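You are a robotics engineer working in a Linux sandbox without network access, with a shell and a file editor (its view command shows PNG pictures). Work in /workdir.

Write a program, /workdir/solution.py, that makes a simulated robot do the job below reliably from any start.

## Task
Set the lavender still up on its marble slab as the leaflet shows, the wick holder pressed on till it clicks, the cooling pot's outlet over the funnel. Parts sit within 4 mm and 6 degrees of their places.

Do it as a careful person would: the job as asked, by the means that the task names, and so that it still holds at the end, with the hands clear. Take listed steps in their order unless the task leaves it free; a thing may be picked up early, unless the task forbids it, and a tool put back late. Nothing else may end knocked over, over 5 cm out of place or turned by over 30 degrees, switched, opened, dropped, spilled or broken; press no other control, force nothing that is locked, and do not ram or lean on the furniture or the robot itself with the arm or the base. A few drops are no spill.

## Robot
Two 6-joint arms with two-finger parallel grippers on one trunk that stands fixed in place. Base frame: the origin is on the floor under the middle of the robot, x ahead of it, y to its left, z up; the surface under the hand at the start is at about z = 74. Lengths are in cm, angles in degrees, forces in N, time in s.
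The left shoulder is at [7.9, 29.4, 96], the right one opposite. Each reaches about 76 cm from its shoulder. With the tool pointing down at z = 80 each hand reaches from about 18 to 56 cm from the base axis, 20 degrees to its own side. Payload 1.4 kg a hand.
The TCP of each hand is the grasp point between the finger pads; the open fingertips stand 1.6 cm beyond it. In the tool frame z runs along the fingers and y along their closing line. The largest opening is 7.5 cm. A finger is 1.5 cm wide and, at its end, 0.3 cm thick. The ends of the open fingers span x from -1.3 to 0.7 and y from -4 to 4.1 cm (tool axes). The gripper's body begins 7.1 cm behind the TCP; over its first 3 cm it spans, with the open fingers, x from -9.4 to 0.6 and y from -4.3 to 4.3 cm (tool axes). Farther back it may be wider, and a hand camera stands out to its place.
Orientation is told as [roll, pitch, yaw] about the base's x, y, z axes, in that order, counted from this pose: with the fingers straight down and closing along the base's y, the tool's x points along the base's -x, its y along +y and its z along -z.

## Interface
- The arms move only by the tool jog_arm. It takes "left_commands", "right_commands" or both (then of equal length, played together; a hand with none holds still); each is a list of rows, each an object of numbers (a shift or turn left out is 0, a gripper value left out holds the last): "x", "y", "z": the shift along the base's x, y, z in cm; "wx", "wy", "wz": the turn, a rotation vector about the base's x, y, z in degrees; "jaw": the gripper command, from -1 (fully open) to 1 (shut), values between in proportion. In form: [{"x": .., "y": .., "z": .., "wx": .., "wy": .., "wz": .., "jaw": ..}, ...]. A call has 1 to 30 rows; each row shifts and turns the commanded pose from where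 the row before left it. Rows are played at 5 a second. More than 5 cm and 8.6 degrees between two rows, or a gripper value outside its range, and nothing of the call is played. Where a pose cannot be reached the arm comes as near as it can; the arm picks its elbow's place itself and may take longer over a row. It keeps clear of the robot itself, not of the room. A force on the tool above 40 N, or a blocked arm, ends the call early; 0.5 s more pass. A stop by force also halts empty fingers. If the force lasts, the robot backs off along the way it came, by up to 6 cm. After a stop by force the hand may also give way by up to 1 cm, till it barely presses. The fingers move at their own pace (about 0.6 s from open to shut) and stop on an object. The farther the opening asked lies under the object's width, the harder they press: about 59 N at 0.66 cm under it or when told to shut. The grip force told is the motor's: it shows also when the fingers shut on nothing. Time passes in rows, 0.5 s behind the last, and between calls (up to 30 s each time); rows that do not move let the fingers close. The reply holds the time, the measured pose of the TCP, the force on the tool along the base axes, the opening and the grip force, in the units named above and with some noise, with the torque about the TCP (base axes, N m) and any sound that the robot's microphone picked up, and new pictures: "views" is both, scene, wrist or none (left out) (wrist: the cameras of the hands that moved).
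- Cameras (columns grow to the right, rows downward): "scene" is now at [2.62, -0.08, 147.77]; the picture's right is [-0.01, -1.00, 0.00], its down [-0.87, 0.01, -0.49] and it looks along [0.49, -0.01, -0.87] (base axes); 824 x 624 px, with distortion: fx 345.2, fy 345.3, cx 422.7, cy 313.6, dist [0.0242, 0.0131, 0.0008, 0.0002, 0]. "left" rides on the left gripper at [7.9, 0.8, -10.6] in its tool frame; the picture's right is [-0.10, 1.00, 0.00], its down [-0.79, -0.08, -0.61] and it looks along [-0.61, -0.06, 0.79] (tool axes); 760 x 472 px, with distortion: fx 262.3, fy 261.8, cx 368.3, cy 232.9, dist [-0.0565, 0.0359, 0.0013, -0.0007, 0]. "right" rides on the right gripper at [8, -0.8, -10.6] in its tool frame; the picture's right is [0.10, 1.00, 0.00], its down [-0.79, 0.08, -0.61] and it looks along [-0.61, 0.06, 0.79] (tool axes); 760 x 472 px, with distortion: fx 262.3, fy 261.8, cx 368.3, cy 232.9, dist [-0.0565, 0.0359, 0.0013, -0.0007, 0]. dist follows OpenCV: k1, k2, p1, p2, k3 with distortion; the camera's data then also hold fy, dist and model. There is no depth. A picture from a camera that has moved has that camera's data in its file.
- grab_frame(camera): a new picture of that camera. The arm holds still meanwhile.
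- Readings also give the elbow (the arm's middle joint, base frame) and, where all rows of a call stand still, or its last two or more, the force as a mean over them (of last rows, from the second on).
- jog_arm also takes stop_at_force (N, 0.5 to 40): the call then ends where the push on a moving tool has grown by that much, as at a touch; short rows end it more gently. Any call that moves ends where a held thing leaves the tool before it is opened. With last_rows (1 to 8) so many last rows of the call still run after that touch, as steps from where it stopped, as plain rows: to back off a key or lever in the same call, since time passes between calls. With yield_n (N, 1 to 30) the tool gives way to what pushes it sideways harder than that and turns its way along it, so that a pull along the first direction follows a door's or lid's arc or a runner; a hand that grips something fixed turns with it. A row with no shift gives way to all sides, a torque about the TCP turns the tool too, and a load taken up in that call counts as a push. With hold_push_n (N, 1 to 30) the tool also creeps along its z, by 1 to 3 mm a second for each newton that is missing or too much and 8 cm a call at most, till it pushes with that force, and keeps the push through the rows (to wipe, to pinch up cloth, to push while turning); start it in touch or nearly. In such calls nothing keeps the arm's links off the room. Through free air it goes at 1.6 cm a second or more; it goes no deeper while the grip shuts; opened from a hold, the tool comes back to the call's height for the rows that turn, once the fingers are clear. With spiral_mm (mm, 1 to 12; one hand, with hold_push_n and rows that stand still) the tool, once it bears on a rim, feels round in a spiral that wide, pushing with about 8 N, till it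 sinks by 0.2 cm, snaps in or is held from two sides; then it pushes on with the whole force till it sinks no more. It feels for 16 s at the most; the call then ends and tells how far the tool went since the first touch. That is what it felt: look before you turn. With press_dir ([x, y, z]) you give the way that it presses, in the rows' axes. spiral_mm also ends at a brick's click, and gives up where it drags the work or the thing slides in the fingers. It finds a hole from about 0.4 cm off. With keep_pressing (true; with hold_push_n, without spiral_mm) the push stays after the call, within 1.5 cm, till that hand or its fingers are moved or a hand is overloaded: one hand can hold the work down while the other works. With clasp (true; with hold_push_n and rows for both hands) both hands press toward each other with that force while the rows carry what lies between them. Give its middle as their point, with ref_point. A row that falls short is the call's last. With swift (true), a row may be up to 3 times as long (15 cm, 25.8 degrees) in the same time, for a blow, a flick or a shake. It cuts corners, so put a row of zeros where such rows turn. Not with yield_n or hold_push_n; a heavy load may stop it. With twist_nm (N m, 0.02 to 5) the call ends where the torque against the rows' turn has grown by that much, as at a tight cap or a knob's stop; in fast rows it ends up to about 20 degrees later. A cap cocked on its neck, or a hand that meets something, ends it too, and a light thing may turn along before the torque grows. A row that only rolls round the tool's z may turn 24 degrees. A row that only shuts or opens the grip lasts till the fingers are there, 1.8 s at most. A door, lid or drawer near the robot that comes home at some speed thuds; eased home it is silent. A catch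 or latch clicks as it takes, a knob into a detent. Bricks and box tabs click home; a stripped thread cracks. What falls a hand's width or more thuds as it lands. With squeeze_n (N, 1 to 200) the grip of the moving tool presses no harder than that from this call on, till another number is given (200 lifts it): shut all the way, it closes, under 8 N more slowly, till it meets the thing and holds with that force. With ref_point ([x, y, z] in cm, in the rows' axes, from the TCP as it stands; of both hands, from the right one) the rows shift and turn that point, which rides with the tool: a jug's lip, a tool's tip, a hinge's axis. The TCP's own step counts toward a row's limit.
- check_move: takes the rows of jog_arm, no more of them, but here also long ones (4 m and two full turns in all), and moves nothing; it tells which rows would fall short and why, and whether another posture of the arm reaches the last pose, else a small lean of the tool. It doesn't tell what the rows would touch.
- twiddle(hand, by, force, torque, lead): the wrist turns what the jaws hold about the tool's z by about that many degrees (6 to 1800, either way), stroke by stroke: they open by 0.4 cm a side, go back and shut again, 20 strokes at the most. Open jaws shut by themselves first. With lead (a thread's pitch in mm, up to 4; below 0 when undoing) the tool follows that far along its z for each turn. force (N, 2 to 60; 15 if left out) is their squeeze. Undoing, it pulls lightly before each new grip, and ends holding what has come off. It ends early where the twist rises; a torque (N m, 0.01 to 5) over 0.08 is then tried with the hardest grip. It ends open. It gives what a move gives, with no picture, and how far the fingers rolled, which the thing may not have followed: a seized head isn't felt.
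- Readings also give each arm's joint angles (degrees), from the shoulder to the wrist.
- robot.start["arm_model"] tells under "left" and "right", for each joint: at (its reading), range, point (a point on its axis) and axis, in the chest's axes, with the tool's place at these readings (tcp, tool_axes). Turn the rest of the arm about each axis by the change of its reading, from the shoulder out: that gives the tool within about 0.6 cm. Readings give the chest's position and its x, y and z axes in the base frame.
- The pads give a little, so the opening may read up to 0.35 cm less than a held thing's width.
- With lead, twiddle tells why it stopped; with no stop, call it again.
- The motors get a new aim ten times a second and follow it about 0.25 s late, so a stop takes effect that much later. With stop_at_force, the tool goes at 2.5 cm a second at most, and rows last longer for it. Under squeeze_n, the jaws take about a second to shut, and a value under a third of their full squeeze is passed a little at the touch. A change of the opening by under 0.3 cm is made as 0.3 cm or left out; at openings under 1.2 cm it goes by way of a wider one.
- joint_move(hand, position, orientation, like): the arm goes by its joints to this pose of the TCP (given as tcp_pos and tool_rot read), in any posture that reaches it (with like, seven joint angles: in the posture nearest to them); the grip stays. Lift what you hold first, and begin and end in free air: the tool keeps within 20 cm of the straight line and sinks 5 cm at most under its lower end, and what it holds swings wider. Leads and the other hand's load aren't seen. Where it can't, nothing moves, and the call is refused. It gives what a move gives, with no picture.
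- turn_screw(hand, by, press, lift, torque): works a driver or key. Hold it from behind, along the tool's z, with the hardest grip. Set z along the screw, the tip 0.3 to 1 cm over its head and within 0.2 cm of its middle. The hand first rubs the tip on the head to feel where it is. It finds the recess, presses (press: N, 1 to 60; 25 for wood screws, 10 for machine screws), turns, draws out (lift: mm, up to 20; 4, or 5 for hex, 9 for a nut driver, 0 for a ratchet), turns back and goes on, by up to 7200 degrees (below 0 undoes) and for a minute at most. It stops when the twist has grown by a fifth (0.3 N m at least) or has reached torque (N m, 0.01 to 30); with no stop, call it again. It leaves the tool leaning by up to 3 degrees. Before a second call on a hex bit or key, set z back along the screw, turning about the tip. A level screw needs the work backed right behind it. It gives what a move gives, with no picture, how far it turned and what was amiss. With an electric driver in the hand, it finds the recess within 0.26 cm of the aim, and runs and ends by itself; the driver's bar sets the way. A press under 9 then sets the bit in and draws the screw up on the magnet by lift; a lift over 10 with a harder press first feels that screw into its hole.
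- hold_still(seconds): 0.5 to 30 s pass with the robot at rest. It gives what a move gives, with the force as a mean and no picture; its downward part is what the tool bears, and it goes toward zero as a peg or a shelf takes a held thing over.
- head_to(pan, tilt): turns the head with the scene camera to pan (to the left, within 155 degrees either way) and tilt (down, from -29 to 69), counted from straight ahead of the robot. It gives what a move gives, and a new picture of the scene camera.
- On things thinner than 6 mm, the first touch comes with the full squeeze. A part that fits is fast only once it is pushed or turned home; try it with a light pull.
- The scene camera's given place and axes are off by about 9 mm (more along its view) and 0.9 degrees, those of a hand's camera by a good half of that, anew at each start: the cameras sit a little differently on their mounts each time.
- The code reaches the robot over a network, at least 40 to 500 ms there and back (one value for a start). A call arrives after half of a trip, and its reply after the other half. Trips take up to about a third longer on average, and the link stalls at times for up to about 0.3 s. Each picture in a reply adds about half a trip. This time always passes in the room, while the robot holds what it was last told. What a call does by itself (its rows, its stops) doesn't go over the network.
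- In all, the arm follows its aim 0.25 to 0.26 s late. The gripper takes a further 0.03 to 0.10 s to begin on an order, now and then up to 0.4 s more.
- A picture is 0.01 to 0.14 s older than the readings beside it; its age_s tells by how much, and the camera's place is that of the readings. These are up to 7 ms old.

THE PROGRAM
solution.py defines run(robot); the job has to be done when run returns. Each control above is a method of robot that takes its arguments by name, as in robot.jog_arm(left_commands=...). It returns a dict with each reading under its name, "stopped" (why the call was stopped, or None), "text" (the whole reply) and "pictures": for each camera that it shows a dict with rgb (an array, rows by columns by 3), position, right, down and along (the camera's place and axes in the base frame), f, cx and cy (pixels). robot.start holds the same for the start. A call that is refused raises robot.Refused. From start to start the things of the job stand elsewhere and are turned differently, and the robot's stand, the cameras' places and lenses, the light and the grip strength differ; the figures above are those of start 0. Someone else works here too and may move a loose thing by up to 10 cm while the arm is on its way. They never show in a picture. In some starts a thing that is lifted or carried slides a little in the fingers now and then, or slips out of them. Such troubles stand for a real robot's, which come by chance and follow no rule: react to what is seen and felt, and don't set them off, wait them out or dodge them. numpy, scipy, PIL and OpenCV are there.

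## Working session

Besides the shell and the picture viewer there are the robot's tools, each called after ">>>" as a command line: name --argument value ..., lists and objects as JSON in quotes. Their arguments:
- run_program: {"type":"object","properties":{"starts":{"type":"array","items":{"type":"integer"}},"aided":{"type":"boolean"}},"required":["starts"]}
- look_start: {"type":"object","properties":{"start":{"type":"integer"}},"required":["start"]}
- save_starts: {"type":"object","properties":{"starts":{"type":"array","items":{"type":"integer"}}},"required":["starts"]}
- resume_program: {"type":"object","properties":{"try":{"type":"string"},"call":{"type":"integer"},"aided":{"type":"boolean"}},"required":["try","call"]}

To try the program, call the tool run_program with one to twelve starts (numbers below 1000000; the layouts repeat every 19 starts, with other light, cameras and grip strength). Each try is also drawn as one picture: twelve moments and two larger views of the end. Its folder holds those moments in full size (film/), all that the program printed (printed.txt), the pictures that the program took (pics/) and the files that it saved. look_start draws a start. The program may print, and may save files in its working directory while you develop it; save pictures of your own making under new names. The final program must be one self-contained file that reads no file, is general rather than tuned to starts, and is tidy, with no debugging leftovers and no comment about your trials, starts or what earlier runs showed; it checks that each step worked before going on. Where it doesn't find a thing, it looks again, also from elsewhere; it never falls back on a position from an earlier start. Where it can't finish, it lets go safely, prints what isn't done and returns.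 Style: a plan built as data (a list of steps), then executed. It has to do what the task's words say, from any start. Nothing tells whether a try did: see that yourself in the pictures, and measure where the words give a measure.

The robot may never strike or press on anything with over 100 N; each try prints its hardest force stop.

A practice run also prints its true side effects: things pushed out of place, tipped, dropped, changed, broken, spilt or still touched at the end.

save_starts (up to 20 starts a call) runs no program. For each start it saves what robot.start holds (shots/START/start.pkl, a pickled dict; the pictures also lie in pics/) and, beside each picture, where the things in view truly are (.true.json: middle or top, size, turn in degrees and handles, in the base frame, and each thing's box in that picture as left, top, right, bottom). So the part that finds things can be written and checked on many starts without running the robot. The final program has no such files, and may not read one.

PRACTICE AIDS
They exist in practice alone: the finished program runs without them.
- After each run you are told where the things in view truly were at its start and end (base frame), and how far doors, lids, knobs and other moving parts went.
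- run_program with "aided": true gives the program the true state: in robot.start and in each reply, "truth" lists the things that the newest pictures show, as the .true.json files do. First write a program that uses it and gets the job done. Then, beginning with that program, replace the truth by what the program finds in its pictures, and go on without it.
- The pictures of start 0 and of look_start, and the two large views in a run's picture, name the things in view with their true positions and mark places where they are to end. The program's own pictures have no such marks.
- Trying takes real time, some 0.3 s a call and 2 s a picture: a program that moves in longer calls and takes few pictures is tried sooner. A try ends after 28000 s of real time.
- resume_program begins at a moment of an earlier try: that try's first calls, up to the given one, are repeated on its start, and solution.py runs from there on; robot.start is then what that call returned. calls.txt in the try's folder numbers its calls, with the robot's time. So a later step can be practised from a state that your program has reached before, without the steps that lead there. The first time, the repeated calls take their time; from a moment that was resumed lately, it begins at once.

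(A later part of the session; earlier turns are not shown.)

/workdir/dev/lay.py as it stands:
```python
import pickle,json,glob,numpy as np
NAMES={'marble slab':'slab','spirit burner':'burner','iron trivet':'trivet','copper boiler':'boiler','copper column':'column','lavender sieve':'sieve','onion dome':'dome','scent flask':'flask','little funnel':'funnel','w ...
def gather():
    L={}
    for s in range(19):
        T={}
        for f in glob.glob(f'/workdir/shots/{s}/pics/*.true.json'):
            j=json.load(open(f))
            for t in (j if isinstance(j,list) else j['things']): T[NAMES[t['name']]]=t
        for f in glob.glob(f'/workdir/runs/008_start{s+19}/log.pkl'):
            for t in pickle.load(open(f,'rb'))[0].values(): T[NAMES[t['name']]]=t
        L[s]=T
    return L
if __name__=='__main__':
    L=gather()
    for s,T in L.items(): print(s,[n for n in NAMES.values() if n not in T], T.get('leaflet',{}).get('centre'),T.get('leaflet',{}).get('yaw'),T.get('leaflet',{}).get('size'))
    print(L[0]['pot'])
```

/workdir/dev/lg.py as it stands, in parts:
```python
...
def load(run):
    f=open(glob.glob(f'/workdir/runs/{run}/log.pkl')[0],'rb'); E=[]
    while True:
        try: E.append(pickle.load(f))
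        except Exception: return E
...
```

```bash
cd /workdir/dev; cat src/45_find.py src/50_belief.py src/55_scene.py
```

```text
# ------------------------------------------------------------------- finding parts on the table

LARGE = ("slab", "leaflet", "pipe rest")
LIKELY = 0.95
# What tells the yaw of a nearly round part: a line along its spout or post, and the gap to the free space beside it.
FINS = {"pot": (np.linspace((3.9, 0, 1.88), (7.0, 0, 1.72), 12), 0.85),
        "trivet": (np.linspace((2.85, 2.85, 1.3), (2.85, 2.85, 4.5), 12), 1.3)}


def table_spots(view):
    """A grid of points on as much of the table top as the view shows."""
    top = view.paint("table") > 0.5
    top = cv2.morphologyEx(top.astype(np.uint8), cv2.MORPH_OPEN, np.ones((7, 7), np.uint8))
    spots = np.array(list(product(np.arange(20, 92, 0.7), np.arange(-64, 64, 0.7), [TABLE])))
    spots = spots[view.shows(spots)]
    pieces = cv2.connectedComponents(cv2.dilate(top, np.ones((11, 11), np.uint8)))[1] * top
    middle = view.sample(pieces.astype(np.float32), np.round(view.pixels(spots[abs(spots[:, 1]) < 35])))
    if not middle.any():
        return spots[:0]
    piece = np.bincount(middle[middle > 0].astype(int)).argmax()
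    cv2.fillConvexPoly(top, cv2.convexHull(cv2.findNonZero((pieces == piece).astype(np.uint8))), 2)
    return spots[view.sample(top, view.pixels(spots)) == 2]


def likeness(view, part, frame, reach):
    """The best score of a part near a pose on the table, and the pose that has it."""
    outline = Outline(view, part, frame)
    if outline.share < 0.35:
        return 0.0, frame
    score = outline.overlap(frame, reach) * min(1, outline.share + 0.3) + paint_score(view, part, frame, reach)
    (shift,), (height,) = summits(score, 1)
    mark = apply(frame, part.mark)
    return height, pose(view.meeting(view.pixels(mark) + shift, mark[0, 2])[0] - mark[0]) @ frame


def candidates(view, spots, part, rest, yaws):
    """Likely poses of a part that rests on the table in a given way, with their scores."""
    if not len(spots):
        return []
    spacing = np.clip(0.55 * part.radius, 2, 10)
    scale = view.focal[0] / np.median(norm(spots - view.eye[:3, 3]))
    paint = cv2.GaussianBlur(view.paint(part.paint), (0, 0), 0.25 * min(part.radius, 15) * scale + 0.5)
    amounts = view.sample(paint, view.pixels(spots + apply(rest, part.mark)))
    seeds = []
    while amounts.max() > 0.2 and len(seeds) < 30:
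        seeds.append(spots[amounts.argmax()])
        amounts[norm(spots - seeds[-1]) < 1.5 * spacing] = 0

    def best(frame, turns, reach):
        mark = apply(frame, part.mark)[0]
        turned = standing(mark, np.array(turns, float)) @ pose(-mark) @ frame
        return max((likeness(view, part, each, reach) for each in turned), key=first)

    reach = min(int(0.9 * spacing * scale), REACH)
    found = sorted((best(pose(seed) @ rest, yaws, reach) for seed in seeds), key=first)[-8:]
    if len(yaws) > 1:
        found = [best(frame, (-8, -4, 0, 4, 8), reach // 2 + 1) for _, frame in found]
    return [best(frame, (-4, -2, 0, 2, 4) if len(yaws) > 1 else (0,), reach // 2 + 1) for _, frame in found]


def ways_to_rest(name, fallen):
    """The poses in which a part may rest on the table, each with the yaws to try."""
    part = KIT[name]
    if name == "leaflet":
        yield part.resting(), range(-120, -59, 12)
    else:
        yield part.resting(), range(0, part.period or 1, 20 if name in LARGE else part.period // 3 or 1)
    if fallen and part.topples:
        yield part.resting(part.topples), range(0, 360, 24)


def turned_right(view, name, frame):
    """A part's pose turned to where its spout or posts stand out from the table, and how plainly."""
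    part, (line, gap), eye = KIT[name], FINS[name], view.eye[:3, 3]
    frames = frame @ standing((0, 0, 0), np.arange(0, 360, 2.0))
    points = apply(frames, line)
    across = gap * unit(np.cross(points[:, -1:] - points[:, :1], points - eye))
    on, left, right = (view.sample(view.paint("table"), view.pixels(points + k * across)) for k in (0, 1, -1))
    points = points.reshape(-1, 3)
    seen = view.shows(points) & ~part.shapes[0].hides(local(frame, points), local(frame, eye))
    score = (((left + right) / 4 + np.minimum(left, right) / 2 - on - 0.15) * seen.reshape(on.shape)).mean(1)
    score = gaussian_filter1d(score.reshape(-1, part.period // 2).mean(0), 1.5, mode="wrap")
    return frames[score.argmax()], score.max()


def on_its_rest(view, rest):
    """The pose of the pipe, which can turn about the post of its rest."""
    frames = rest @ standing(PIPE_AT_REST.seat, np.array(PIPE_TURNS, float))
    scores = [likeness(view, KIT["pipe"], frame, 3)[0] for frame in frames]
    return frames[np.argmax(scores + 0.3 * np.equal(PIPE_TURNS, 0))]


def survey(view, names, known, fallen):
    """The poses of the named parts on the table in a view, clear of the known things.

    The large things are found first. The small parts then share the likely places out.
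    Those that have `fallen` may also lie on their sides; it holds a bonus for these poses.
    """
    spots, found = table_spots(view), {}
    eye = view.eye[:3, 3]

    def free(points):
        keep = np.ones(len(points), bool)
        for name, frame in {**known, **found}.items():
            keep &= ~KIT[name].hides(local(frame, points), local(frame, eye))
            keep &= KIT[name].distance(local(frame, points * LEVEL + (TABLE + 0.7) * UP)) > 0.5
        return keep

    def share_out(group):
        places, scores, frames = [], np.zeros((len(group), 16 * len(group))), {}
        open_spots = spots[free(spots + UP)]
        for row, name in enumerate(group):
            for rest, yaws in ways_to_rest(name, name in fallen):
                for score, frame in candidates(view, open_spots, KIT[name], rest, yaws):
                    mark = apply(frame, KIT[name].mark)
                    column = next((k for k, at in enumerate(places) if norm((at - mark)[0, :2]) < 2.8), len(places))
                    places += [mark] * (column == len(places))
                    merit = score + (fallen[name] if lean(frame) > 1 else 0)
                    if score > LIKELY * (0.6 if name == "leaflet" else 1) and merit > scores[row, column] and free(mark)[0]:
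                        scores[row, column], frames[row, column] = merit, frame
        found.update({group[row]: frames[row, column] for row, column in zip(*linear_sum_assignment(-scores))
                      if (row, column) in frames})

    for name in LARGE:
        if name in names:
            share_out([name])
    if "pipe" in names and "pipe rest" in {**known, **found}:
        found["pipe"] = on_its_rest(view, {**known, **found}["pipe rest"])
    share_out([name for name in names if name not in (*LARGE, "pipe")])
    for name in found.keys() & FINS.keys():
        found[name] = turned_right(view, name, found[name])[0]
    return found


# ------------------------------------------------------------------------------------- belief

def spreads(shift, turn):
    """A covariance from deviations in cm and degrees, each given for all three axes or for each."""
    return np.diag(np.r_[np.broadcast_to(shift, 3), np.radians(np.broadcast_to(turn, 3))] ** 2)


# An arm's errors: joint offsets, flex under its weight, backlash, base shift, and the slack that is left.
OFFSETS, FLEX, BACKLASH, BASE, SLACK = slice(0, 6), slice(6, 12), slice(12, 18), slice(18, 21), slice(21, 27)
SLACK_SPREAD = spreads(0.1, 0.18)
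ARM_SPREAD = block_diag(np.diag(np.r_[[2.2] * 6, 0.01, 0.15, 0.15, 0.4, 0.4, 0.4, [0.12] * 6, 0.2, 0.2, 0.3] ** 2),
                        SLACK_SPREAD)


class Belief:
    """A Kalman filter over the errors of both arms and the poses of cameras and things.

    A camera or thing either stands in the room or rides with a hand; its pose and its errors
    are then kept in that hand's tool frame.
    """

    def __init__(self):
        self.covariance, self.slots = np.zeros((0, 0)), {}
        self.errors, self.postures, self.frames, self.carriers = {}, {}, {}, {}
        for hand in SIDES:
            self.errors[hand] = np.zeros(len(ARM_SPREAD))
            self.postures[hand] = STRAIGHT_AHEAD, np.zeros(6)
            self.open(hand, ARM_SPREAD)
            self.put(hand + " camera", MOUNTS[hand], spreads((0.35, 0.35, 0.45), 0.35), hand)

    def open(self, name, spread):
        """Starts the errors of something afresh."""
        if name not in self.slots:
            self.slots[name] = slice(len(self.covariance), len(self.covariance) + len(spread))
            self.covariance = np.pad(self.covariance, (0, len(spread)))
        slot = self.slots[name]
        self.covariance[slot], self.covariance[:, slot] = 0, 0
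        self.covariance[slot, slot] = spread

    def put(self, name, frame, spread, carrier=None):
        self.frames[name], self.carriers[name] = frame, carrier
        self.open(name, spread)

    def doubt(self, name, spread):
        self.covariance[self.slots[name], self.slots[name]] += spread

    def moved(self, hand, joints, sense):
        """Takes a new reading of an arm; its slack is forgotten as the posture changes."""
        kept = np.exp(-norm(joints - self.postures[hand][0]) / 25)
        self.postures[hand] = joints, sense
        slot = np.arange(len(self.covariance))[self.slots[hand]][SLACK]
        self.errors[hand][SLACK] *= kept
        self.covariance[slot] *= kept
        self.covariance[:, slot] *= kept
        self.covariance[np.ix_(slot, slot)] += (1 - kept ** 2) * SLACK_SPREAD

    def bias(self, hand, joints):
        """By how much the joints truly stand off their readings."""
        errors = self.errors[hand]
        return errors[OFFSETS] + errors[FLEX] * LINKAGES[hand].weight_moments(joints)

    def tool(self, hand, joints):
        """The true pose of a tool at these readings."""
        errors, sense = self.errors[hand], self.postures[hand][1]
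        tool = LINKAGES[hand].tool(joints + self.bias(hand, joints) + errors[BACKLASH] * sense)
        return nudged(tool, errors[SLACK] + np.r_[errors[BASE], 0, 0, 0])

    def posture(self, hand, tool):
        """The readings at which a tool truly has this pose; NaN where there are none."""
        linkage = LINKAGES[hand]
        joints = linkage.solve(tool) - self.bias(hand, self.postures[hand][0])
        for _ in range(3):
            if np.isfinite(joints).all():
                joints = joints + np.linalg.solve(linkage.jacobian(joints + self.bias(hand, joints), tool[:3, 3]),
                                                  motion_between(self.tool(hand, joints), tool))
        return joints

    def locate(self, name):
        """The pose of something in the room, and how it depends on the filter's errors."""
        slopes = np.zeros((6, len(self.covariance)))
        if name in SIDES:
            (joints, sense), linkage = self.postures[name], LINKAGES[name]
            tool = self.tool(name, joints)
            turning = linkage.jacobian(joints + self.bias(name, joints), tool[:3, 3])
            slopes[:, self.slots[name]] = np.c_[turning, turning * linkage.weight_moments(joints), turning * sense,
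                                                np.eye(6, 3), np.eye(6)]
            return tool, slopes
        base = np.eye(4)
        if self.carriers[name]:
            base, slopes = self.locate(self.carriers[name])
            slopes = carried(base[:3, :3] @ self.frames[name][:3, 3]) @ slopes
        slopes[:, self.slots[name]] = block_diag(base[:3, :3], base[:3, :3])
        return base @ self.frames[name], slopes

    def frame(self, name):
        return self.locate(name)[0]

    def against(self, name, other):
        """The pose of something, and how the errors move it as seen from something else."""
        (frame, slopes), (base, base_slopes) = self.locate(name), self.locate(other)
        return frame, slopes - carried(frame[:3, 3] - base[:3, 3]) @ base_slopes

    def hand_over(self, name, carrier):
        """Lets a thing ride with a hand from now on, or stand in the room."""
        frame, slopes = self.against(name, carrier) if carrier else self.locate(name)
        back = np.linalg.inv(self.frame(carrier)) if carrier else np.eye(4)
        change = np.eye(len(self.covariance))
        change[self.slots[name]] = block_diag(back[:3, :3], back[:3, :3]) @ slopes
        self.covariance = change @ self.covariance @ change.T
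        self.frames[name], self.carriers[name] = back @ frame, carrier

    def learn(self, slopes, information, vector):
        """Takes in evidence, in information form, about the quantities slopes @ errors."""
        shared = self.covariance @ slopes.T
        gain = shared @ np.linalg.inv(np.eye(len(slopes)) + information @ slopes @ shared)
        self.covariance -= gain @ information @ shared.T
        self.covariance = (self.covariance + self.covariance.T) / 2
        correction = gain @ vector
        for name, slot in self.slots.items():
            if name in SIDES:
                self.errors[name] += correction[slot]
            else:
                self.frames[name] = nudged(self.frames[name], correction[slot])

    def tie(self, name, other, frame, spread):
        """Takes in that a thing has this pose and is fixed to another, within a spread."""
        now, slopes = self.against(name, other) if other else self.locate(name)
        information = np.linalg.inv(spread)
        self.learn(slopes, information, information @ motion_between(now, frame))


class Scene(Belief):
    """The belief, fed with pictures."""

    def __init__(self):
        super().__init__()
        self.openings = dict.fromkeys(SIDES, WIDEST)
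        self.things, self.unsure = [], {}

    @property
    def missing(self):
        return [name for name in KIT if name not in self.things]

    def placed(self, *left_out):
        """The known things with their poses, as obstacles or as what blocks a view."""
        return [(KIT[name], self.frame(name)) for name in self.things if name not in left_out]

    def arm_spheres(self, hand):
        joints = self.postures[hand][0]
        return LINKAGES[hand].spheres(joints + self.bias(hand, joints), self.openings[hand])

    def view(self, camera, picture):
        """A picture with its camera's likely pose, and with the robot's own body masked."""
        view = View(picture)
        view.eye = self.frame(camera)
        for hand in SIDES:
            if camera == hand + " camera":
                view.mask_fingers(self.frame(hand), self.openings[hand])
            else:
                view.mask_spheres(*self.arm_spheres(hand))
        return view

    def take(self, found, name, camera):
        frame, slopes = self.against(name, camera)
        self.learn(slopes, *found.evidence(frame))

    def see_fingers(self, hand, picture):
        camera, view = hand + " camera", View(picture)
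        view.eye = self.frame(camera)
        view.tones = np.minimum(view.tones, np.percentile(view.tones[380:470, 300:440], 60) + 0.14)
        tool, slopes = self.against(hand, camera)
        found = fit(view, Fingers, tool, slopes @ self.covariance @ slopes.T)
        if found and found.quality > 0.4:
            self.take(found, hand, camera)
        return found

    def add(self, name, frame):
        """Notes a part that was found on the table."""
        turn = (3, 3, 8) if lean(frame) > 1 else (0.1, 0.1, 4 if KIT[name].period else 0.1)
        self.put(name, frame, spreads((1.5, 1.5, 0.03 * turn[0] + 0.03), turn))
        self.things.append(name)
        if name in FINS:
            self.unsure[name] = 0.0

    def lose(self, name):
        """Forgets a thing that is no longer where it was."""
        self.carriers[name] = None
        self.unsure.pop(name, None)
        self.things = [other for other in self.things if other != name]

    def slip(self, name, sink, shift, swing, tilt):
        """The spread of a held part's pose: it may sink and shift, swing about the closing line and tilt.

        The pipe may also swing about the socket by which it is held.
        """
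        spread, up = spreads(shift, (tilt, swing, tilt)), self.frame(self.carriers[name])[2, :3]
        spread[:3, :3] += sink ** 2 * np.outer(up, up)
        spread[3:, 3:] += (name == "pipe") * np.radians(swing) ** 2 * np.outer(up, up)
        lever = carried(self.frames[name][:3, 3] - PAD)
        return lever @ spread @ lever.T

    def try_fit(self, view, camera, name, doubt=np.zeros((6, 6))):
        """Fits one thing to a view; `doubt` widens the spread of its pose for this fit."""
        view.eye = self.frame(camera)
        frame, slopes = self.against(name, camera)
        own = slopes[:, self.slots[name]]
        spread = slopes @ self.covariance @ slopes.T + own @ doubt @ own.T
        return fit(view, KIT[name], frame, spread, self.placed(name))

    def presence(self, name, found):
        """How plainly a thing shows where it was fitted, by its edges and its colours."""
        return found.quality + 0.4 * paint_score(found.outline.view, KIT[name], found.frame, 2, self.placed(name)).max()

    def check_yaws(self, view):
        """Turns nearly round parts to the yaw that the plainest view so far has shown."""
        for name, plainest in list(self.unsure.items()):
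            frame, plain = turned_right(view, name, self.frame(name))
            turn = wrapped(heading(frame[:3, 0]) - heading(self.frame(name)[:3, 0]), KIT[name].period)
            if plain > plainest + 0.02 and abs(turn) > 10:
                self.frames[name] = frame
                self.doubt(name, spreads(0, (0, 0, 5)))
            self.unsure[name] = max(plain, plainest)
            if plain > 0.25:
                del self.unsure[name]

    def see(self, view, camera, main=None, mishap=None):
        """Fits all things in a view, the plainest first and the `main` one last, and returns their fits.

        A mishap may have upset the main thing within that spread; this is believed only if it fits far better.
        """
        fits = {}
        sizes = {name: KIT[name].radius / norm(apply(self.frame(name), KIT[name].middle)[0] - view.eye[:3, 3])
                 for name in self.things if name != "leaflet" or camera == "head"}
        for name in sorted(sizes, key=lambda name: (name == main, -sizes[name])):
            if sizes[name] * view.focal[0] < 7 and camera != "head":
                continue
            found = self.try_fit(view, camera, name)
            if found and name == main and mishap is not None:
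                upset = self.try_fit(view, camera, name, mishap)
                if upset and upset.quality > max(1.6 * found.quality, 0.25):
                    self.doubt(name, mishap)
                    found = upset
            if found:
                fits[name] = found
                if found.quality > (0.22 if name == main else 0.3) and found.surprise < 30:
                    self.take(found, name, camera)
        view.eye = self.frame(camera)
        self.check_yaws(view)
        return fits
```

```bash
cd /workdir/dev; cat logger.py exp3.py t31.py; ls /workdir/runs; ls /workdir/runs/020_start5 | head
```

```text
"""dev wrapper: runs still.run and logs"""
import sys,os,time,pickle,copy,traceback,cv2,numpy as np
import still as S
from lay import NAMES
def run(robot):
    t0=time.time(); f=open('log.pkl','wb'); st={'truth':{}, 'n':0,'step':'','pic':None}
    def put(*e): pickle.dump(e,f); f.flush()
    def truth(r):
        T={NAMES[t['name']]:t for t in r.get('truth',None) or [] if t['name'] in NAMES}; st['truth']=T; return T
    class Spy:
        Refused=robot.Refused; start=robot.start
        def __getattr__(s,name):
            def call(**k):
                r=getattr(robot,name)(**k); st['n']+=1; st['time']=r.get('time')
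                put('call',st['n'],st['step'],name,k,{a:b for a,b in r.items() if a not in('pictures','truth')},truth(r) if r.get('pictures') else None,time.time()-t0,sys._getframe(1).f_code.co_name,stack()); return r
            return call
    def stack(): return '/'.join(x.name for x in traceback.extract_stack() if x.filename.endswith('still.py') and x.name not in('run','jog','follow','play'))
    view,see,nt=S.Scene.view,S.Scene.see,S.next_transfer
    def view2(s,camera,picture): st['pic']=picture; return view(s,camera,picture)
    def see2(s,v,camera,main=None,mishap=None):
        before=pickle.dumps(s); fits=see(s,v,camera,main,mishap); doubts={main:mishap} if main else None; p=dict(st['pic']); p['rgb']=cv2.imencode('.png',p['rgb'])[1]
        put('see',st['n'],st['step'],camera,p,before,doubts,{n:(x.quality,x.surprise,x.outline.share) for n,x in fits.items()},{n:s.frame(n) for n in list(s.frames)+list(S.SIDES)},st['truth'],stack()); return fits
    def nt2(scene,step,*a,**k):
        st['step']=step.part; t=nt(scene,step,*a,**k); put('plan',st['n'],step.part,t); return t
    S.Scene.view,S.Scene.see,S.next_transfer=view2,see2,nt2
    fo=S.Arm.follow
    def fo2(a,postures,**k):
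        q0,l0,lag=a.joints,a.load,a.lag; fo(a,postures,**k); put('follow',st['n'],st['step'],dict(h=a.hand,q0=q0,goal=postures[-1],q=a.joints,cmd=a.command,sense=a.sense,load0=l0,load=a.load,give=a.give(a.joints),lag=lag,stack=stack()))
    S.Arm.follow=fo2
    def pr(*a): put('print',st['n'],st['step'],' '.join(map(str,a))); print(f'[{st["n"]}]',*a)
    S.print=pr
    try: S.run(Spy())
    except Exception: print(traceback.format_exc())
    print('calls',st['n'],'sim',st.get('time'),'real',round(time.time()-t0))
import logger, still as S, numpy as np
from dataclasses import replace
def job_run(robot):
    job=S.Job(robot); job.get_to_know(); plan=S.PLAN[7:9]; job.carry_out(plan); step=plan[1]; st=S.strangeness; sc=job.scene
    for k,pitch in enumerate((25,50,35,'stop',42,15,54,25,'stop')):
        try:
            if pitch=='stop':
                S.strangeness=st
                stops=[s for s,_ in zip(S.stopovers(sc,'funnel',job.random),range(6))]
                job.transfer=min((S.best_transfer(sc,s,sc.frame('funnel')) for s in stops),key=lambda t:t.cost)
            else:
                S.strangeness=lambda part,hand,grip:abs(180-S.lean(grip.tools)-pitch)*.5+3*grip.meagre+(hand==('left','right')[k%2])*2
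                job.transfer=S.best_transfer(sc,replace(step,delicate=False),sc.frame('funnel')); job.transfer.step=step
            S.print('cycle',pitch,job.transfer.hand,round(180-float(S.lean(job.transfer.tool))))
            job.done.remove(step); arm=job.arms[job.transfer.hand]; job.pick(arm)
            if pitch!='stop': arm.glide(S.pose((-2,0,2))@arm.tool)
            job.place(arm); job.transfer=None
        except S.Trouble as t: S.print('trouble',t)
        S.strangeness=st
        job.carry_out(plan)
def run(robot):
    S.run=job_run; logger.run(robot)
from lg import *
np.set_printoptions(precision=2,suppress=True,linewidth=220)
def trace(run,lo,hi):
    E=load(run); W=world_yaw(E); W=np.eye(3); R=np.eye(3); calls={e[1]:e for e in E if e[0]=='call'}
    for e in E:
        if not lo<=e[1]<=hi: continue
        if e[0]=='plan': t=e[3]; print(f'PLAN {e[2]} onto {t.step.onto} {t.hand} cost {t.cost:.1f} pitch {np.degrees(np.arccos(-t.tool[2,2])):.0f}')
        if e[0]=='print': print('PRINT',e[3])
        if e[0]=='follow' and 'place' in e[3]['stack']:
            d=e[3]; L=LINKAGES[d['h']]; R=about(UP,L.side*d['q'][0]); tip=lambda q:apply(L.tool(q),PAD+(0,0,1.5))[0]
            print(f"{e[1]} {d['stack'].split('place/')[-1].replace('lower/','')[:14]:14} joints {''.join(str(j) for j in range(6) if abs(d['goal']-d['q0'])[j]>.04):6} want",R@(tip(d['goal'])-tip(d['q0'])),'got',R@(tip(d['q'])-tip(d['q0'])),'res',(d['q']-d['goal'])[1:4],'w',calls[e[1]][5][d['h']+'_gripper_width'])
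        if e[0]=='see' and 'place' in e[10]:
            _,n,step,cam,p,before,doubts,Q,F,T,stack=e; a=step; b=next(s.onto for s in PLAN if s.part==a)
            if a in T and b in T and a in F and b in F:
                tr=np.array(T[a]['centre'])-T[b]['centre']; es=centre(a,F[a])-centre(b,F[b]); print(f'    see q {Q.get(a,(0,))[0]:.2f} {Q.get(b,(0,))[0]:.2f} true',R@tr,'est',R@es,f"tilt {T[a].get('tilt')}/{lean(F[a]):.1f} base {T[b].get('tilt')}/{lean(F[b]):.1f}")
if __name__=='__main__': trace(sys.argv[1],int(sys.argv[2]),int(sys.argv[3]))
002_start1
003_start0
004_start4
005_start0
006_start0
006_start10
006_start3
007_start0
007_start10
007_start3
008_start19
008_start20
008_start21
008_start22
008_start23
008_start24
008_start25
008_start26
008_start27
008_start28
009_start0
009_start19
009_start20
009_start3
010_start0
010_start1
010_start3
010_start4
011_start1
012_start0
012_start1
012_start3
012_start4
013_start0
013_start1
013_start3
013_start5
014_start0
014_start3
014_start5
015_start0
015_start1
015_start10
015_start11
015_start2
015_start3
015_start4
015_start5
015_start6
015_start7
015_start8
015_start9
016_start12
016_start13
016_start14
016_start15
016_start16
016_start17
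016_start18
017_start12
017_start2
018_start12
018_start2
018_start7
019_start10
019_start2
019_start3
019_start5
020_start1
020_start2
020_start3
020_start5
calls.txt
film
film.png
log.pkl
pics
printed.txt
solution.py
```

```bash
cd /workdir/dev; export OMP_NUM_THREADS=1 OPENBLAS_NUM_THREADS=1; python t31.py 020_start5 30 100 | cut -c1-170
```

```text
31 carry/go/trave joints 01235  want [26.81 56.62 -0.97] got [26.64 56.71 -1.23] res [0.19 0.07 0.2 ] w 1.79
    see q 0.27 0.31 true [8.23 7.64 5.2 ] est [8.62 7.59 5.45] tilt 1/0.6 base 0/0.0
32 glide          joints 012345 want [ 0.25 -0.38 -1.33] got [ 0.16 -0.46 -1.47] res [ 0.04  0.21 -0.14] w 1.79
    see q 0.28 0.30 true [8.27 7.64 3.7 ] est [8.75 7.58 4.01] tilt 1/0.1 base 0/0.0
33 poise/trim/tri joints 1234   want [ 0.13 -0.34 -0.31] got [ 0.09 -0.28 -0.37] res [ 0.07 -0.08  0.18] w 1.79
34 poise/trim/tri joints 1      want [0.16 0.   0.52] got [ 0.3  -0.04  0.9 ] res [-0.38 -0.03 -0.02] w 1.79
35 poise/trim/tri joints 15     want [-0.22  0.02 -0.71] got [-0.09  0.08 -0.3 ] res [-0.4  -0.11  0.16] w 1.79
36 poise/trim/tri joints 15     want [-0.13 -0.04 -0.41] got [-0.06  0.   -0.13] res [-0.35  0.14 -0.13] w 1.79
37 sink/trim/trim joints 15     want [-0.18 -0.02 -0.56] got [-0.11  0.01 -0.39] res [-0.15 -0.14  0.17] w 1.79
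38 sink/trim/trim joints 1      want [-0.16 -0.   -0.51] got [-0.02  0.01 -0.07] res [-0.5   0.09 -0.14] w 1.79
39 sink/trim/trim joints 1235   want [-0.16 -0.02 -0.92] got [ 0.24  0.09 -0.3 ] res [-0.39 -0.38 -0.09] w 1.79
40 sink/glide     joints 012345 want [-0.31 -0.19 -0.49] got [-0.08 -0.01 -0.18] res [-0.19 -0.16 -0.18] w 1.79
41 sink/glide     joints 012345 want [-0.28 -0.11 -0.35] got [ 0.   -0.09 -0.02] res [-0.17 -0.15 -0.36] w 1.79
42 sink/glide     joints 01235  want [-0.29 -0.08 -0.33] got [ 0.    0.03 -0.01] res [-0.15 -0.15 -0.36] w 1.79
    see q 0.35 0.29 true [8.54 7.39 2.9 ] est [9.   7.4  2.96] tilt 0/0.6 base 0/0.0
45 release/glide  joints 123    want [ 0.07 -0.    4.5 ] got [0.03 0.02 4.54] res [-0.26  0.55 -0.59] w 3.99
    see q 0.32 0.30 true [8.63 7.34 2.9 ] est [8.9  7.36 2.88] tilt 0/0.0 base 0/0.0
PLAN funnel onto flask right cost 2.5 pitch 25
PRINT Trouble with the funnel: the funnel is not where it should be.
PLAN funnel onto flask right cost 2.8 pitch 25
80 carry/go/trave joints 012345 want [40.76 13.56  4.41] got [40.79 13.56  4.43] res [ 0.24 -0.51  0.4 ] w 3.52
    see q 0.35 0.33 true [-0.04  0.14  6.1 ] est [-0.03 -0.05  6.12] tilt 2/0.5 base 0/0.1
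81 glide          joints 01234  want [ 0.03  0.05 -1.56] got [ 0.17 -0.06 -1.4 ] res [-0.09 -0.1  -0.13] w 3.52
    see q 0.38 0.32 true [0.2  0.35 4.7 ] est [0.14 0.23 4.8 ] tilt 2/0.3 base 0/0.1
82 poise/trim/tri joints 15     want [-0.13 -0.18 -0.49] got [-0.19 -0.17 -0.75] res [ 0.27  0.04 -0.05] w 3.52
83 poise/trim/tri joints 15     want [ 0.16 -0.02  0.56] got [ 0.05 -0.04  0.19] res [ 0.41 -0.02  0.02] w 3.52
84 poise/trim/tri joints 1      want [0.1  0.   0.37] got [ 0.02 -0.01  0.03] res [ 0.43 -0.13  0.1 ] w 3.52
85 poise/trim/tri joints 15     want [0.09 0.03 0.34] got [0.02 0.05 0.12] res [ 0.13  0.2  -0.16] w 3.52
86 sink/trim/trim joints 123    want [-0.09 -0.   -0.54] got [ 0.05 -0.03 -0.4 ] res [ 0.02 -0.28  0.03] w 3.52
87 sink/trim/trim joints 1235   want [-0.21  0.02 -0.82] got [-0.01  0.07 -0.28] res [-0.27 -0.64  0.49] w 3.52
88 sink/trim/trim joints 1235   want [-0.22 -0.05 -0.62] got [ 0.1  -0.01 -0.  ] res [-0.39 -0.5   0.16] w 3.53
    see q 0.24 0.27 true [0.14 0.04 3.6 ] est [ 0.19 -0.02  3.71] tilt 2/1.3 base 1/0.1
90 glide          joints 123    want [0.   0.   1.55] got [-0.29 -0.06  1.23] res [ 0.53 -0.54  1.01] w 3.52
    see q 0.21 0.17 true [0.14 0.04 3.7 ] est [-0.15 -0.05  4.74] tilt 3/1.2 base 1/0.1
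91 glide          joints 012345 want [ 0.12  0.02 -0.17] got [ 0.06  0.01 -0.22] res [-0.08  0.23 -0.11] w 3.52
    see q 0.27 0.15 true [ 0.09 -0.05  3.6 ] est [-0.07  0.12  4.73] tilt 2/0.3 base 1/0.1
92 poise/trim/tri joints 1235   want [ 0.09 -0.11 -0.58] got [ 0.05 -0.05 -0.65] res [0.07 0.01 0.04] w 3.52
93 poise/trim/tri joints 15     want [ 0.13 -0.05  0.47] got [ 0.06 -0.1   0.22] res [ 0.2   0.16 -0.16] w 3.52
94 poise/trim/tri joints 5      want [-0.    0.04 -0.  ] got [-0.05  0.08 -0.04] res [0.01 0.04 0.05] w 3.52
95 poise/trim/tri joints 15     want [ 0.09 -0.03  0.33] got [ 0.03 -0.09  0.09] res [ 0.26 -0.01 -0.  ] w 3.52
96 sink/trim/trim joints 1235   want [ 0.08  0.06 -0.58] got [ 0.11  0.1  -0.6 ] res [ 0.11 -0.16  0.05] w 3.52
97 sink/trim/trim joints 1235   want [-0.28 -0.04 -0.67] got [ 0.27 -0.02  0.01] res [-0.2  -0.85 -0.05] w 3.52
98 sink/trim/trim joints 1235   want [-0.63 -0.02 -0.66] got [-0.04 -0.02 -0.02] res [-0.13 -0.87 -0.17] w 3.52
    see q 0.35 0.23 true [0.27 0.08 3.6 ] est [ 0.3  -0.05  3.78] tilt 3/4.7 base 2/0.1
100 glide          joints 123    want [ 0.   -0.    1.48] got [-0.36  0.    1.08] res [ 0.    0.69 -0.  ] w 3.52
    see q 0.36 0.27 true [ 0.22 -0.01  3.6 ] est [-0.69 -0.04  4.51] tilt 4/5.7 base 2/3.0
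PRINT Trouble with the funnel: the funnel does not go into its seat.
```

```bash
cd /workdir/dev; export OMP_NUM_THREADS=1 OPENBLAS_NUM_THREADS=1; python t31.py 020_start2 40 90 | cut -c1-170; echo; python t31.py 020_start2 261 342 | cut -c1-170
```

```text
40 sink/glide     joints 012345 want [-0.08  0.01 -0.23] got [-0.02 -0.17 -0.1 ] res [-0.13 -0.04  0.01] w 1.84
    see q 0.49 0.56 true [-6.4  -9.44  2.9 ] est [-6.39 -9.51  2.94] tilt 1/0.3 base 0/0.0
44 release/glide  joints 123    want [0.02 0.   4.51] got [-0.01 -0.04  4.51] res [ 0.14 -0.3   0.36] w 3.94
    see q 0.54 0.62 true [-6.29 -9.51  2.9 ] est [-6.29 -9.53  2.88] tilt 0/0.1 base 0/0.0
PLAN funnel onto  right cost 10.7 pitch 52
51 carry/go/trave joints 012345 want [-8.71 45.58 -2.69] got [-7.97 45.52 -2.04] res [-0.02 -0.64 -0.86] w 3.47
    see q 0.61 0.00 true [ 0.65 16.05  0.  ] est [ 0.48 16.14  0.07] tilt 1/0.9 base 0/0.1
52 glide          joints 012345 want [-0.69  0.34 -1.61] got [-0.32  0.11 -1.48] res [ 0.27 -0.51 -0.24] w 3.47
    see q 0.69 0.00 true [ 0.41 16.05 -1.2 ] est [ 0.27 16.32 -1.17] tilt 1/0.7 base 0/0.1
53 poise/trim/tri joints 145    want [-0.34  0.28 -0.66] got [-0.42  0.25 -0.81] res [ 0.2  -0.11  0.25] w 3.47
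54 poise/trim/tri joints 15     want [ 0.19 -0.02  0.44] got [ 0.11 -0.09  0.21] res [ 0.27 -0.04  0.08] w 3.47
55 poise/trim/tri joints 45     want [-0.01  0.17  0.09] got [-0.02  0.17  0.07] res [ 0.05  0.09 -0.21] w 3.47
56 sink/glide     joints 012345 want [-0.09 -0.13 -0.51] got [ 0.21 -0.15 -0.28] res [-0.02 -0.49  0.17] w 3.47
57 sink/glide     joints 12345  want [-0.37 -0.06 -0.49] got [-0.1  -0.15 -0.32] res [ 0.02 -0.23 -0.27] w 3.47
    see q 0.64 0.00 true [ 0.18 16.19 -2.4 ] est [ 0.12 16.4  -2.34] tilt 1/0.2 base 0/0.1
60 release/glide  joints 123    want [-0.    0.    4.46] got [-0.21 -0.08  4.23] res [0.09 0.12 0.33] w 5.58
    see q 0.58 0.00 true [ 0.15 16.19 -2.5 ] est [ 0.09 16.26 -2.42] tilt 0/0.1 base 0/0.1
PLAN funnel onto flask right cost 2.1 pitch 25
70 carry/go/trave joints 012345 want [  3.44 -16.5    4.07] got [  3.29 -16.44   3.99] res [-0.07  0.23  0.09] w 3.43
    see q 0.37 0.58 true [-0.08  0.42  6.  ] est [-0.09  0.42  6.07] tilt 0/0.2 base 0/0.2
71 glide          joints 012345 want [ 0.1  -0.42 -1.51] got [ 0.21 -0.26 -1.23] res [-0.44  0.3  -0.4 ] w 3.43
    see q 0.41 0.53 true [0.17 0.25 4.9 ] est [0.1  0.16 4.98] tilt 1/0.6 base 0/0.2
72 poise/trim/tri joints 1235   want [-0.07 -0.12 -0.83] got [-0.05 -0.07 -0.68] res [-0.14 -0.08  0.14] w 3.43
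73 sink/trim/trim joints 1235   want [ 0.08 -0.04 -0.4 ] got [ 0.07 -0.   -0.43] res [-0.    0.11 -0.14] w 3.43
74 sink/trim/trim joints 1235   want [-0.24 -0.03 -0.66] got [ 0.09 -0.04 -0.2 ] res [-0.36 -0.19 -0.28] w 3.4
75 sink/trim/trim joints 123    want [-0.45 -0.   -0.66] got [-0.15  0.01 -0.07] res [-0.42 -0.46  0.21] w 3.4
76 sink/trim/trim joints 1      want [-0.17 -0.   -0.54] got [ 0.03 -0.02  0.01] res [-0.66  0.07 -0.13] w 3.4
    see q 0.47 0.43 true [0.14 0.03 3.6 ] est [ 0.08 -0.03  3.65] tilt 0/0.8 base 1/0.3
78 glide          joints 123    want [0.   0.   1.61] got [-0.51 -0.02  1.3 ] res [-0.03  0.46  0.56] w 3.4
    see q 0.48 0.20 true [0.14 0.03 3.6 ] est [-0.49 -0.02  4.72] tilt 1/1.2 base 0/0.3
79 glide          joints 012345 want [ 0.46 -0.   -0.13] got [ 0.29 -0.36 -0.4 ] res [ 0.06  0.46 -0.26] w 3.4
    see q 0.49 0.15 true [ 0.08 -0.05  3.6 ] est [-0.09 -0.28  4.51] tilt 0/0.2 base 1/0.3
80 poise/trim/tri joints 1234   want [ 0.13  0.36 -0.34] got [ 0.04  0.4  -0.6 ] res [ 0.31 -0.04  0.08] w 3.4
81 poise/trim/tri joints 15     want [ 0.2  -0.07  0.67] got [ 0.21 -0.12  0.75] res [-0.05 -0.1   0.13] w 3.4
82 sink/trim/trim joints 15     want [-0.21  0.05 -0.74] got [-0.24  0.07 -0.79] res [ 0.04  0.04 -0.04] w 3.4
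83 sink/trim/trim joints 1235   want [-0.04 -0.03 -0.61] got [ 0.16 -0.06 -0.19] res [-0.28 -0.39  0.25] w 3.4
84 sink/trim/trim joints 1235   want [-0.2   0.04 -0.62] got [ 0.09 -0.01 -0.  ] res [-0.48 -0.41  0.19] w 3.4
85 sink/trim/trim joints 1235   want [-0.29  0.05 -0.62] got [ 0.02 -0.03 -0.01] res [-0.43 -0.49  0.23] w 3.4
    see q 0.44 0.25 true [ 0.17 -0.11  3.5 ] est [ 0.17 -0.12  3.68] tilt 1/0.9 base 2/0.3
87 glide          joints 123    want [0.   0.   1.58] got [-0.26 -0.04  1.2 ] res [ 0.49 -0.24  0.65] w 3.4
    see q 0.46 0.44 true [ 0.08 -0.05  3.6 ] est [-0.58 -0.11  4.2 ] tilt 1/1.0 base 1/0.8
PRINT Trouble with the funnel: the funnel does not go into its seat.
89 carry/go/trave joints 012345 want [-11.19   8.24  -6.06] got [-9.81  7.29 -3.79] res [-2.52 -1.06 -0.01] w 3.4
    see q 0.37 0.00 true [-0.14  0.01  3.5 ] est [-10.22   7.42   1.73] tilt 8/4.1 base 4/0.8
90 glide          joints 012345 want [-1.39  1.11 -3.75] got [ 0.36  0.17 -1.17] res [-2.96 -1.04 -0.16] w 3.4
    see q 0.40 0.00 true [-0.07  0.07  2.8 ] est [-9.84  7.6   0.89] tilt 2/2.5 base 0/0.8

261 release/glide  joints 123    want [0.01 0.   4.49] got [-0.07 -0.04  4.62] res [-0.3   0.25  0.03] w 5.64
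    see q 0.82 0.70 true [0.  0.  2.7] est [ 0.05 -0.05  2.79] tilt 0/0.0 base 0/0.1
PRINT cycle 25 right 25
269 carry/go/trave joints 012345 want [ 1.91 -0.95 -3.15] got [ 2.16 -0.79 -3.06] res [ 0.39 -0.83  0.3 ] w 3.43
    see q 0.43 0.59 true [0.14 0.39 6.2 ] est [0.19 0.43 6.19] tilt 0/0.3 base 0/0.1
270 glide          joints 01234  want [-0.19 -0.44 -1.62] got [-0.17 -0.3  -1.42] res [-0.38  0.29 -0.24] w 3.43
    see q 0.53 0.55 true [0.06 0.08 4.7 ] est [0.07 0.1  4.77] tilt 1/0.3 base 0/0.1
271 poise/trim/tri joints 1235   want [-0.04 -0.08 -0.62] got [-0.03  0.03 -0.57] res [-0.22  0.35 -0.38] w 3.43
272 poise/trim/tri joints 5      want [ 0.01 -0.08  0.  ] got [ 0.03 -0.04  0.04] res [ 0.01 -0.12  0.09] w 3.43
273 sink/trim/trim joints 15     want [-0.15 -0.03 -0.53] got [-0.07  0.02 -0.16] res [-0.47  0.06 -0.01] w 3.43
274 sink/trim/trim joints 1235   want [ 0.01 -0.05 -0.44] got [-0.12 -0.09 -0.39] res [-0.31  0.43 -0.12] w 3.43
275 sink/trim/trim joints 1235   want [-0.01  0.05 -0.64] got [ 0.2  -0.   -0.09] res [-0.54 -0.18  0.09] w 3.43
276 sink/trim/trim joints 15     want [-0.17  0.04 -0.53] got [ 0.01 -0.03 -0.  ] res [-0.6  -0.04  0.03] w 3.43
    see q 0.52 0.50 true [0.  0.  3.6] est [ 0.08 -0.05  3.62] tilt 1/0.8 base 1/0.0
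278 glide          joints 123    want [0.   0.   1.63] got [-0.35 -0.04  1.52] res [ 0.1  -0.2   0.99] w 3.43
    see q 0.50 0.19 true [0.  0.  3.6] est [-0.31 -0.06  4.93] tilt 1/1.3 base 1/0.0
279 glide          joints 012345 want [ 0.28  0.04 -0.34] got [ 0.22  0.08 -0.47] res [ 0.07  0.15 -0.11] w 3.43
    see q 0.52 0.16 true [-0.06 -0.08  3.6 ] est [-0.05  0.03  4.62] tilt 0/0.1 base 0/0.0
280 poise/trim/tri joints 1235   want [ 0.08 -0.03 -0.46] got [ 0.01  0.   -0.48] res [-0.06  0.11  0.04] w 3.43
281 poise/trim/tri joints 15     want [ 0.14 -0.03  0.48] got [ 0.06 -0.12  0.19] res [ 0.35 -0.05  0.06] w 3.43
282 poise/trim/tri joints 15     want [0.07 0.08 0.28] got [-0.01  0.06  0.01] res [ 0.32 -0.    0.01] w 3.43
283 poise/trim/tri joints 15     want [0.08 0.02 0.27] got [ 0.   -0.    0.02] res [ 0.3  -0.02  0.03] w 3.43
284 sink/trim/trim joints 1235   want [ 0.1   0.02 -0.59] got [ 0.03  0.08 -0.71] res [-0.03  0.32 -0.27] w 3.43
285 sink/trim/trim joints 1235   want [-0.17 -0.05 -0.65] got [ 0.16 -0.06 -0.08] res [-0.43 -0.36  0.  ] w 3.4
286 sink/trim/trim joints 123    want [-0.33  0.   -0.62] got [ 0.01  0.02 -0.01] res [-0.43 -0.47  0.12] w 3.4
    see q 0.43 0.32 true [ 0.03 -0.14  3.6 ] est [ 0.22 -0.03  3.64] tilt 1/0.5 base 1/0.0
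288 glide          joints 123    want [0.   0.   1.61] got [-0.32 -0.07  1.19] res [ 0.48 -0.15  0.67] w 3.4
    see q 0.43 0.20 true [ 0.17 -0.11  3.7 ] est [-0.15 -0.06  4.58] tilt 2/1.1 base 3/0.0
289 glide          joints 1235   want [ 0.12  0.05 -0.  ] got [ 0.03 -0.02 -0.41] res [ 0.53 -0.12  0.07] w 3.4
    see q 0.43 0.21 true [ 0.08 -0.06  3.6 ] est [-0.08 -0.08  4.35] tilt 2/0.6 base 2/0.0
290 poise/trim/tri joints 5      want [-0.01  0.15  0.  ] got [-0.02  0.19  0.01] res [-0.07  0.11 -0.07] w 3.4
291 sink/trim/trim joints 15     want [-0.15 -0.04 -0.53] got [-0.   -0.05 -0.25] res [-0.24 -0.1  -0.05] w 3.4
292 sink/trim/trim joints 15     want [-0.16  0.03 -0.52] got [ 0.04 -0.   -0.15] res [-0.41  0.02 -0.23] w 3.4
293 sink/trim/trim joints 15     want [-0.16  0.03 -0.53] got [ 0.05 -0.03 -0.37] res [-0.12 -0.   -0.4 ] w 3.4
294 sink/trim/trim joints 15     want [-0.17  0.05 -0.55] got [ 0.01 -0.04 -0.02] res [-0.6  -0.01 -0.03] w 3.4
295 sink/trim/trim joints 15     want [-0.17  0.07 -0.55] got [0.01 0.05 0.  ] res [-0.63 -0.02 -0.01] w 3.4
    see q 0.45 0.48 true [-0.14 -0.03  3.  ] est [-0.14  0.02  3.06] tilt 3/2.0 base 1/0.0
298 release/glide  joints 123    want [0.   0.   4.49] got [-0.12 -0.04  4.38] res [0.02 0.11 0.14] w 5.61
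    see q 0.77 0.53 true [0.05 0.08 2.7 ] est [-0.06  0.05  2.8 ] tilt 0/0.1 base 0/0.0
PRINT cycle 50 left 50
308 carry/go/trave joints 012345 want [ 2.    0.94 -2.67] got [ 1.76  0.95 -3.08] res [0.29 0.01 0.49] w 3.4
    see q 0.53 0.07 true [0.  0.  2.8] est [-0.32 -0.35  5.63] tilt 0/1.0 base 0/0.1
309 glide          joints 012345 want [ 0.32  0.36 -1.05] got [ 0.36  0.27 -0.96] res [-0.02 -0.26  0.35] w 3.4
    see q 0.56 0.12 true [-0.14  0.02  2.7 ] est [ 0.09 -0.1   4.69] tilt 1/0.0 base 1/0.1
310 poise/trim/tri joints 135    want [ 0.05  0.07 -0.44] got [ 0.09 -0.06 -0.36] res [-0.07  0.02 -0.11] w 3.4
311 poise/trim/tri joints 5      want [-0.    0.08  0.  ] got [0.03 0.11 0.05] res [-0.02 -0.11  0.13] w 3.4
312 poise/trim/tri joints 15     want [-0.06 -0.03 -0.22] got [-0.02 -0.06 -0.06] res [-0.19  0.08 -0.13] w 3.4
313 poise/trim/tri joints 5      want [-0.    0.03  0.  ] got [0.01 0.02 0.05] res [-0.05 -0.05  0.1 ] w 3.4
314 sink/trim/trim joints 1      want [-0.16  0.   -0.58] got [-0.13  0.08 -0.37] res [-0.28  0.11 -0.06] w 3.4
315 sink/trim/trim joints 15     want [-0.15 -0.06 -0.54] got [-0.03 -0.06 -0.23] res [-0.3  -0.03 -0.06] w 3.4
316 sink/trim/trim joints 1      want [-0.15 -0.   -0.52] got [-0.15  0.03 -0.5 ] res [-0.02 -0.04  0.09] w 3.4
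317 sink/glide     joints 012345 want [ 0.06  0.03 -0.51] got [ 0.06  0.11 -0.46] res [-0.05 -0.12  0.25] w 3.4
    see q 0.68 0.35 true [0.  0.  2.8] est [-0.06  0.09  2.79] tilt 1/0.2 base 1/0.1
321 release/glide  joints 123    want [ 0.02 -0.    4.49] got [-0.1  -0.04  4.36] res [-0.01  0.15  0.1 ] w 5.61
    see q 0.44 0.26 true [0.  0.  2.7] est [0.05 0.09 2.81] tilt 0/0.1 base 0/0.1
PRINT cycle 35 right 35
332 carry/go/trave joints 012345 want [ 1.67 -1.05 -2.95] got [ 1.78 -1.02 -2.83] res [-0.07 -0.04 -0.16] w 3.4
    see q 0.40 0.58 true [0.14 0.39 6.1 ] est [0.08 0.28 6.19] tilt 0/0.3 base 0/0.2
333 glide          joints 0123   want [-0.08 -0.29 -1.63] got [ 0.11 -0.34 -1.39] res [-0.13 -0.17 -0.14] w 3.4
    see q 0.45 0.50 true [0.28 0.06 4.8 ] est [ 0.24 -0.06  4.84] tilt 1/0.5 base 0/0.2
334 poise/trim/tri joints 15     want [-0.16  0.05 -0.57] got [-0.17  0.02 -0.57] res [-0.08  0.14 -0.13] w 3.4
335 sink/trim/trim joints 15     want [-0.15  0.03 -0.53] got [-0.02  0.02 -0.06] res [-0.54 -0.02  0.03] w 3.4
336 sink/trim/trim joints 1      want [-0.15  0.   -0.52] got [-0.12  0.02 -0.41] res [-0.12 -0.02  0.04] w 3.4
337 sink/trim/trim joints 123    want [-0.06  0.   -0.6 ] got [-0.06  0.02 -0.65] res [-0.07  0.37 -0.53] w 3.4
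338 sink/glide     joints 01235  want [ 0.09 -0.01 -0.37] got [ 0.36 -0.04  0.04] res [-0.37 -0.01 -0.4 ] w 3.4
339 sink/glide     joints 01235  want [-0.23  0.14 -0.37] got [-0.01  0.23  0.02] res [-0.4   0.06 -0.36] w 3.4
    see q 0.45 0.32 true [0.14 0.03 3.1 ] est [ 0.23 -0.06  3.14] tilt 1/0.8 base 2/0.2
342 release/glide  joints 123    want [-0.   -0.    4.48] got [-0.13 -0.08  4.39] res [ 0.05 -0.05  0.36] w 5.61
    see q 0.64 0.47 true [-0.14 -0.03  2.7 ] est [ 0.01 -0.05  2.78] tilt 0/0.2 base 0/0.2
PRINT cycle stop right 25
```

```bash
cd /workdir/dev; export OMP_NUM_THREADS=1 OPENBLAS_NUM_THREADS=1; cat lg.py | head -40; cat > t32.py <<'E'
from lg import *
E=load('020_start2')
for e in E:
    if e[0]=='see' and e[1] in (77,78,277,278,296,318,340):
        T=e[9]; print(e[1],T.get('funnel'),T.get('flask'))
E
python t32.py
```

```text
from kitfit import *
import glob
def load(run):
    f=open(glob.glob(f'/workdir/runs/{run}/log.pkl')[0],'rb'); E=[]
    while True:
        try: E.append(pickle.load(f))
        except Exception: return E
def pic(e):
    p=dict(e[4]); p['rgb']=cv2.imdecode(p['rgb'],1); return p
def centre(n,F):
    k=KIT[n]; c={'pot':(1.93,0,3.75),'pipe':(6.75,0,4.75),'pipe rest':(6.75,-2.5,3.24),'slab':(0,0,1)}.get(n,(0,0,k.height/2)); return apply(F,np.array(c,float))[0]
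def world_yaw(E):
    """yaw of the belief's frame against the true one, from the parts at the first pick"""
    T={}
    for e in E:
        if e[0]=='see':
            T={**e[9],**T}; F=e[8]
            if e[2]=='wick holder': break
    N=[n for n in T if n in F and n not in('leaflet','burner','wick holder')]
    if len(N)<3: return np.eye(3)
    A=np.array([centre(n,F[n])[:2]@[1,1j] for n in N]); B=np.array([np.array(T[n]['centre'][:2])@[1,1j] for n in N])
    for _ in range(2):
        r=np.vdot(A-A.mean(),B-B.mean()); r/=abs(r); k=abs((A-A.mean())*r-B+B.mean())<1.5; A,B=(A[k],B[k]) if k.sum()>2 else (A,B)
    return about(UP,np.degrees(np.angle(r)))
def show(E,lo=0,hi=9999,calls=True):
    W=world_yaw(E)
    for e in E:
        if not lo<=e[1]<=hi: continue
        if e[0]=='call' and calls:
            _,n,step,name,k,r,T,rt,_,stack=e; h=k.get('hand') or ('left' if 'left_commands' in k else 'right'); rows=k.get(h+'_commands',[])
            extra=[l for l in r['text'].split('\n') if not re.match(r'(time|left_|right_|chest|head pan|picture|left joints|right joints|stops so far)',l)]
            print(f'{n} t{r["time"]:.0f} r{rt:.0f} {stack.split("/",1)[-1]} {len(rows)}r',{a:b for a,b in k.items() if a in('hold_push_n','squeeze_n')} or '',np.array(r[h+'_tcp_pos']),'F',np.round(r[h+'_ft_force']),'w',r[h+'_gripper_width'],' '.join(extra)[:300])
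        if e[0]=='see':
            _,n,step,cam,p,before,doubts,Q,F,T,stack=e; o=f'   see{n} '+' '.join(f'{a[:3]}{q*100:.0f}'+(f'/{s:.0f}' if s>6 else '') for a,(q,s,sh) in Q.items() if sh>.3 or a==step)
            st=next((s for s in PLAN if s.part==step),None)
            if st and step in T and step in F:
                ref=st.onto if st.onto in T and 'place' in stack else 'slab'
                if ref in T:
                    tr=np.array(T[step]['centre'])-T[ref]['centre']; es=W@(centre(step,F[step])-centre(ref,F[ref])); o+=f' | true-{ref[:3]} {tr} err {es-tr} tilt {T[step].get("tilt")}/{lean(F[step]):.1f}'
            print(o)
77 {'name': 'little funnel', 'centre': [48.0, -1.9, 81.5], 'size': [3.6, 3.4, 2.9], 'yaw': -105.0, 'tilt': 0, 'foot_top_z': [80.0, 83.0]} {'name': 'scent flask', 'centre': [47.9, -2.0, 77.9], 'size': [4.2, 4.2, 5.0], 'yaw': 15.0, 'tilt': 1, 'foot_top_z': [75.4, 80.4]}
78 {'name': 'little funnel', 'centre': [47.5, -2.2, 82.6], 'size': [3.6, 3.4, 2.9], 'yaw': -105.0, 'tilt': 1, 'foot_top_z': [81.1, 84.0]} {'name': 'scent flask', 'centre': [47.4, -2.3, 79.0], 'size': [4.2, 4.2, 5.0], 'yaw': 15.0, 'tilt': 0, 'foot_top_z': [76.4, 81.5]}
277 {'name': 'little funnel', 'centre': [47.8, -2.0, 81.5], 'size': [3.6, 3.4, 2.9], 'yaw': 106.0, 'tilt': 1, 'foot_top_z': [80.0, 83.0]} {'name': 'scent flask', 'centre': [47.8, -2.0, 77.9], 'size': [4.2, 4.2, 5.0], 'yaw': -108.0, 'tilt': 1, 'foot_top_z': [75.4, 80.5]}
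278 {'name': 'little funnel', 'centre': [47.5, -2.2, 82.8], 'size': [3.6, 3.4, 2.9], 'yaw': 106.0, 'tilt': 1, 'foot_top_z': [81.3, 84.3]} {'name': 'scent flask', 'centre': [47.5, -2.2, 79.2], 'size': [4.2, 4.2, 5.0], 'yaw': -107.0, 'tilt': 1, 'foot_top_z': [76.6, 81.8]}
296 {'name': 'little funnel', 'centre': [47.6, -2.1, 80.9], 'size': [3.6, 3.4, 2.9], 'yaw': 102.0, 'tilt': 3, 'foot_top_z': [79.4, 82.5]} {'name': 'scent flask', 'centre': [47.7, -2.0, 77.9], 'size': [4.2, 4.2, 5.0], 'yaw': -110.0, 'tilt': 1, 'foot_top_z': [75.4, 80.5]}
318 {'name': 'little funnel', 'centre': [47.8, -2.0, 80.7], 'size': [3.6, 3.4, 2.9], 'yaw': 109.0, 'tilt': 1, 'foot_top_z': [79.2, 82.2]} {'name': 'scent flask', 'centre': [47.8, -2.0, 77.9], 'size': [4.2, 4.2, 5.0], 'yaw': -107.0, 'tilt': 1, 'foot_top_z': [75.4, 80.5]}
340 {'name': 'little funnel', 'centre': [48.0, -1.9, 81.0], 'size': [3.6, 3.4, 2.9], 'yaw': 108.0, 'tilt': 1, 'foot_top_z': [79.5, 82.5]} {'name': 'scent flask', 'centre': [47.9, -2.0, 77.9], 'size': [4.2, 4.2, 5.0], 'yaw': -108.0, 'tilt': 2, 'foot_top_z': [75.4, 80.5]}
```

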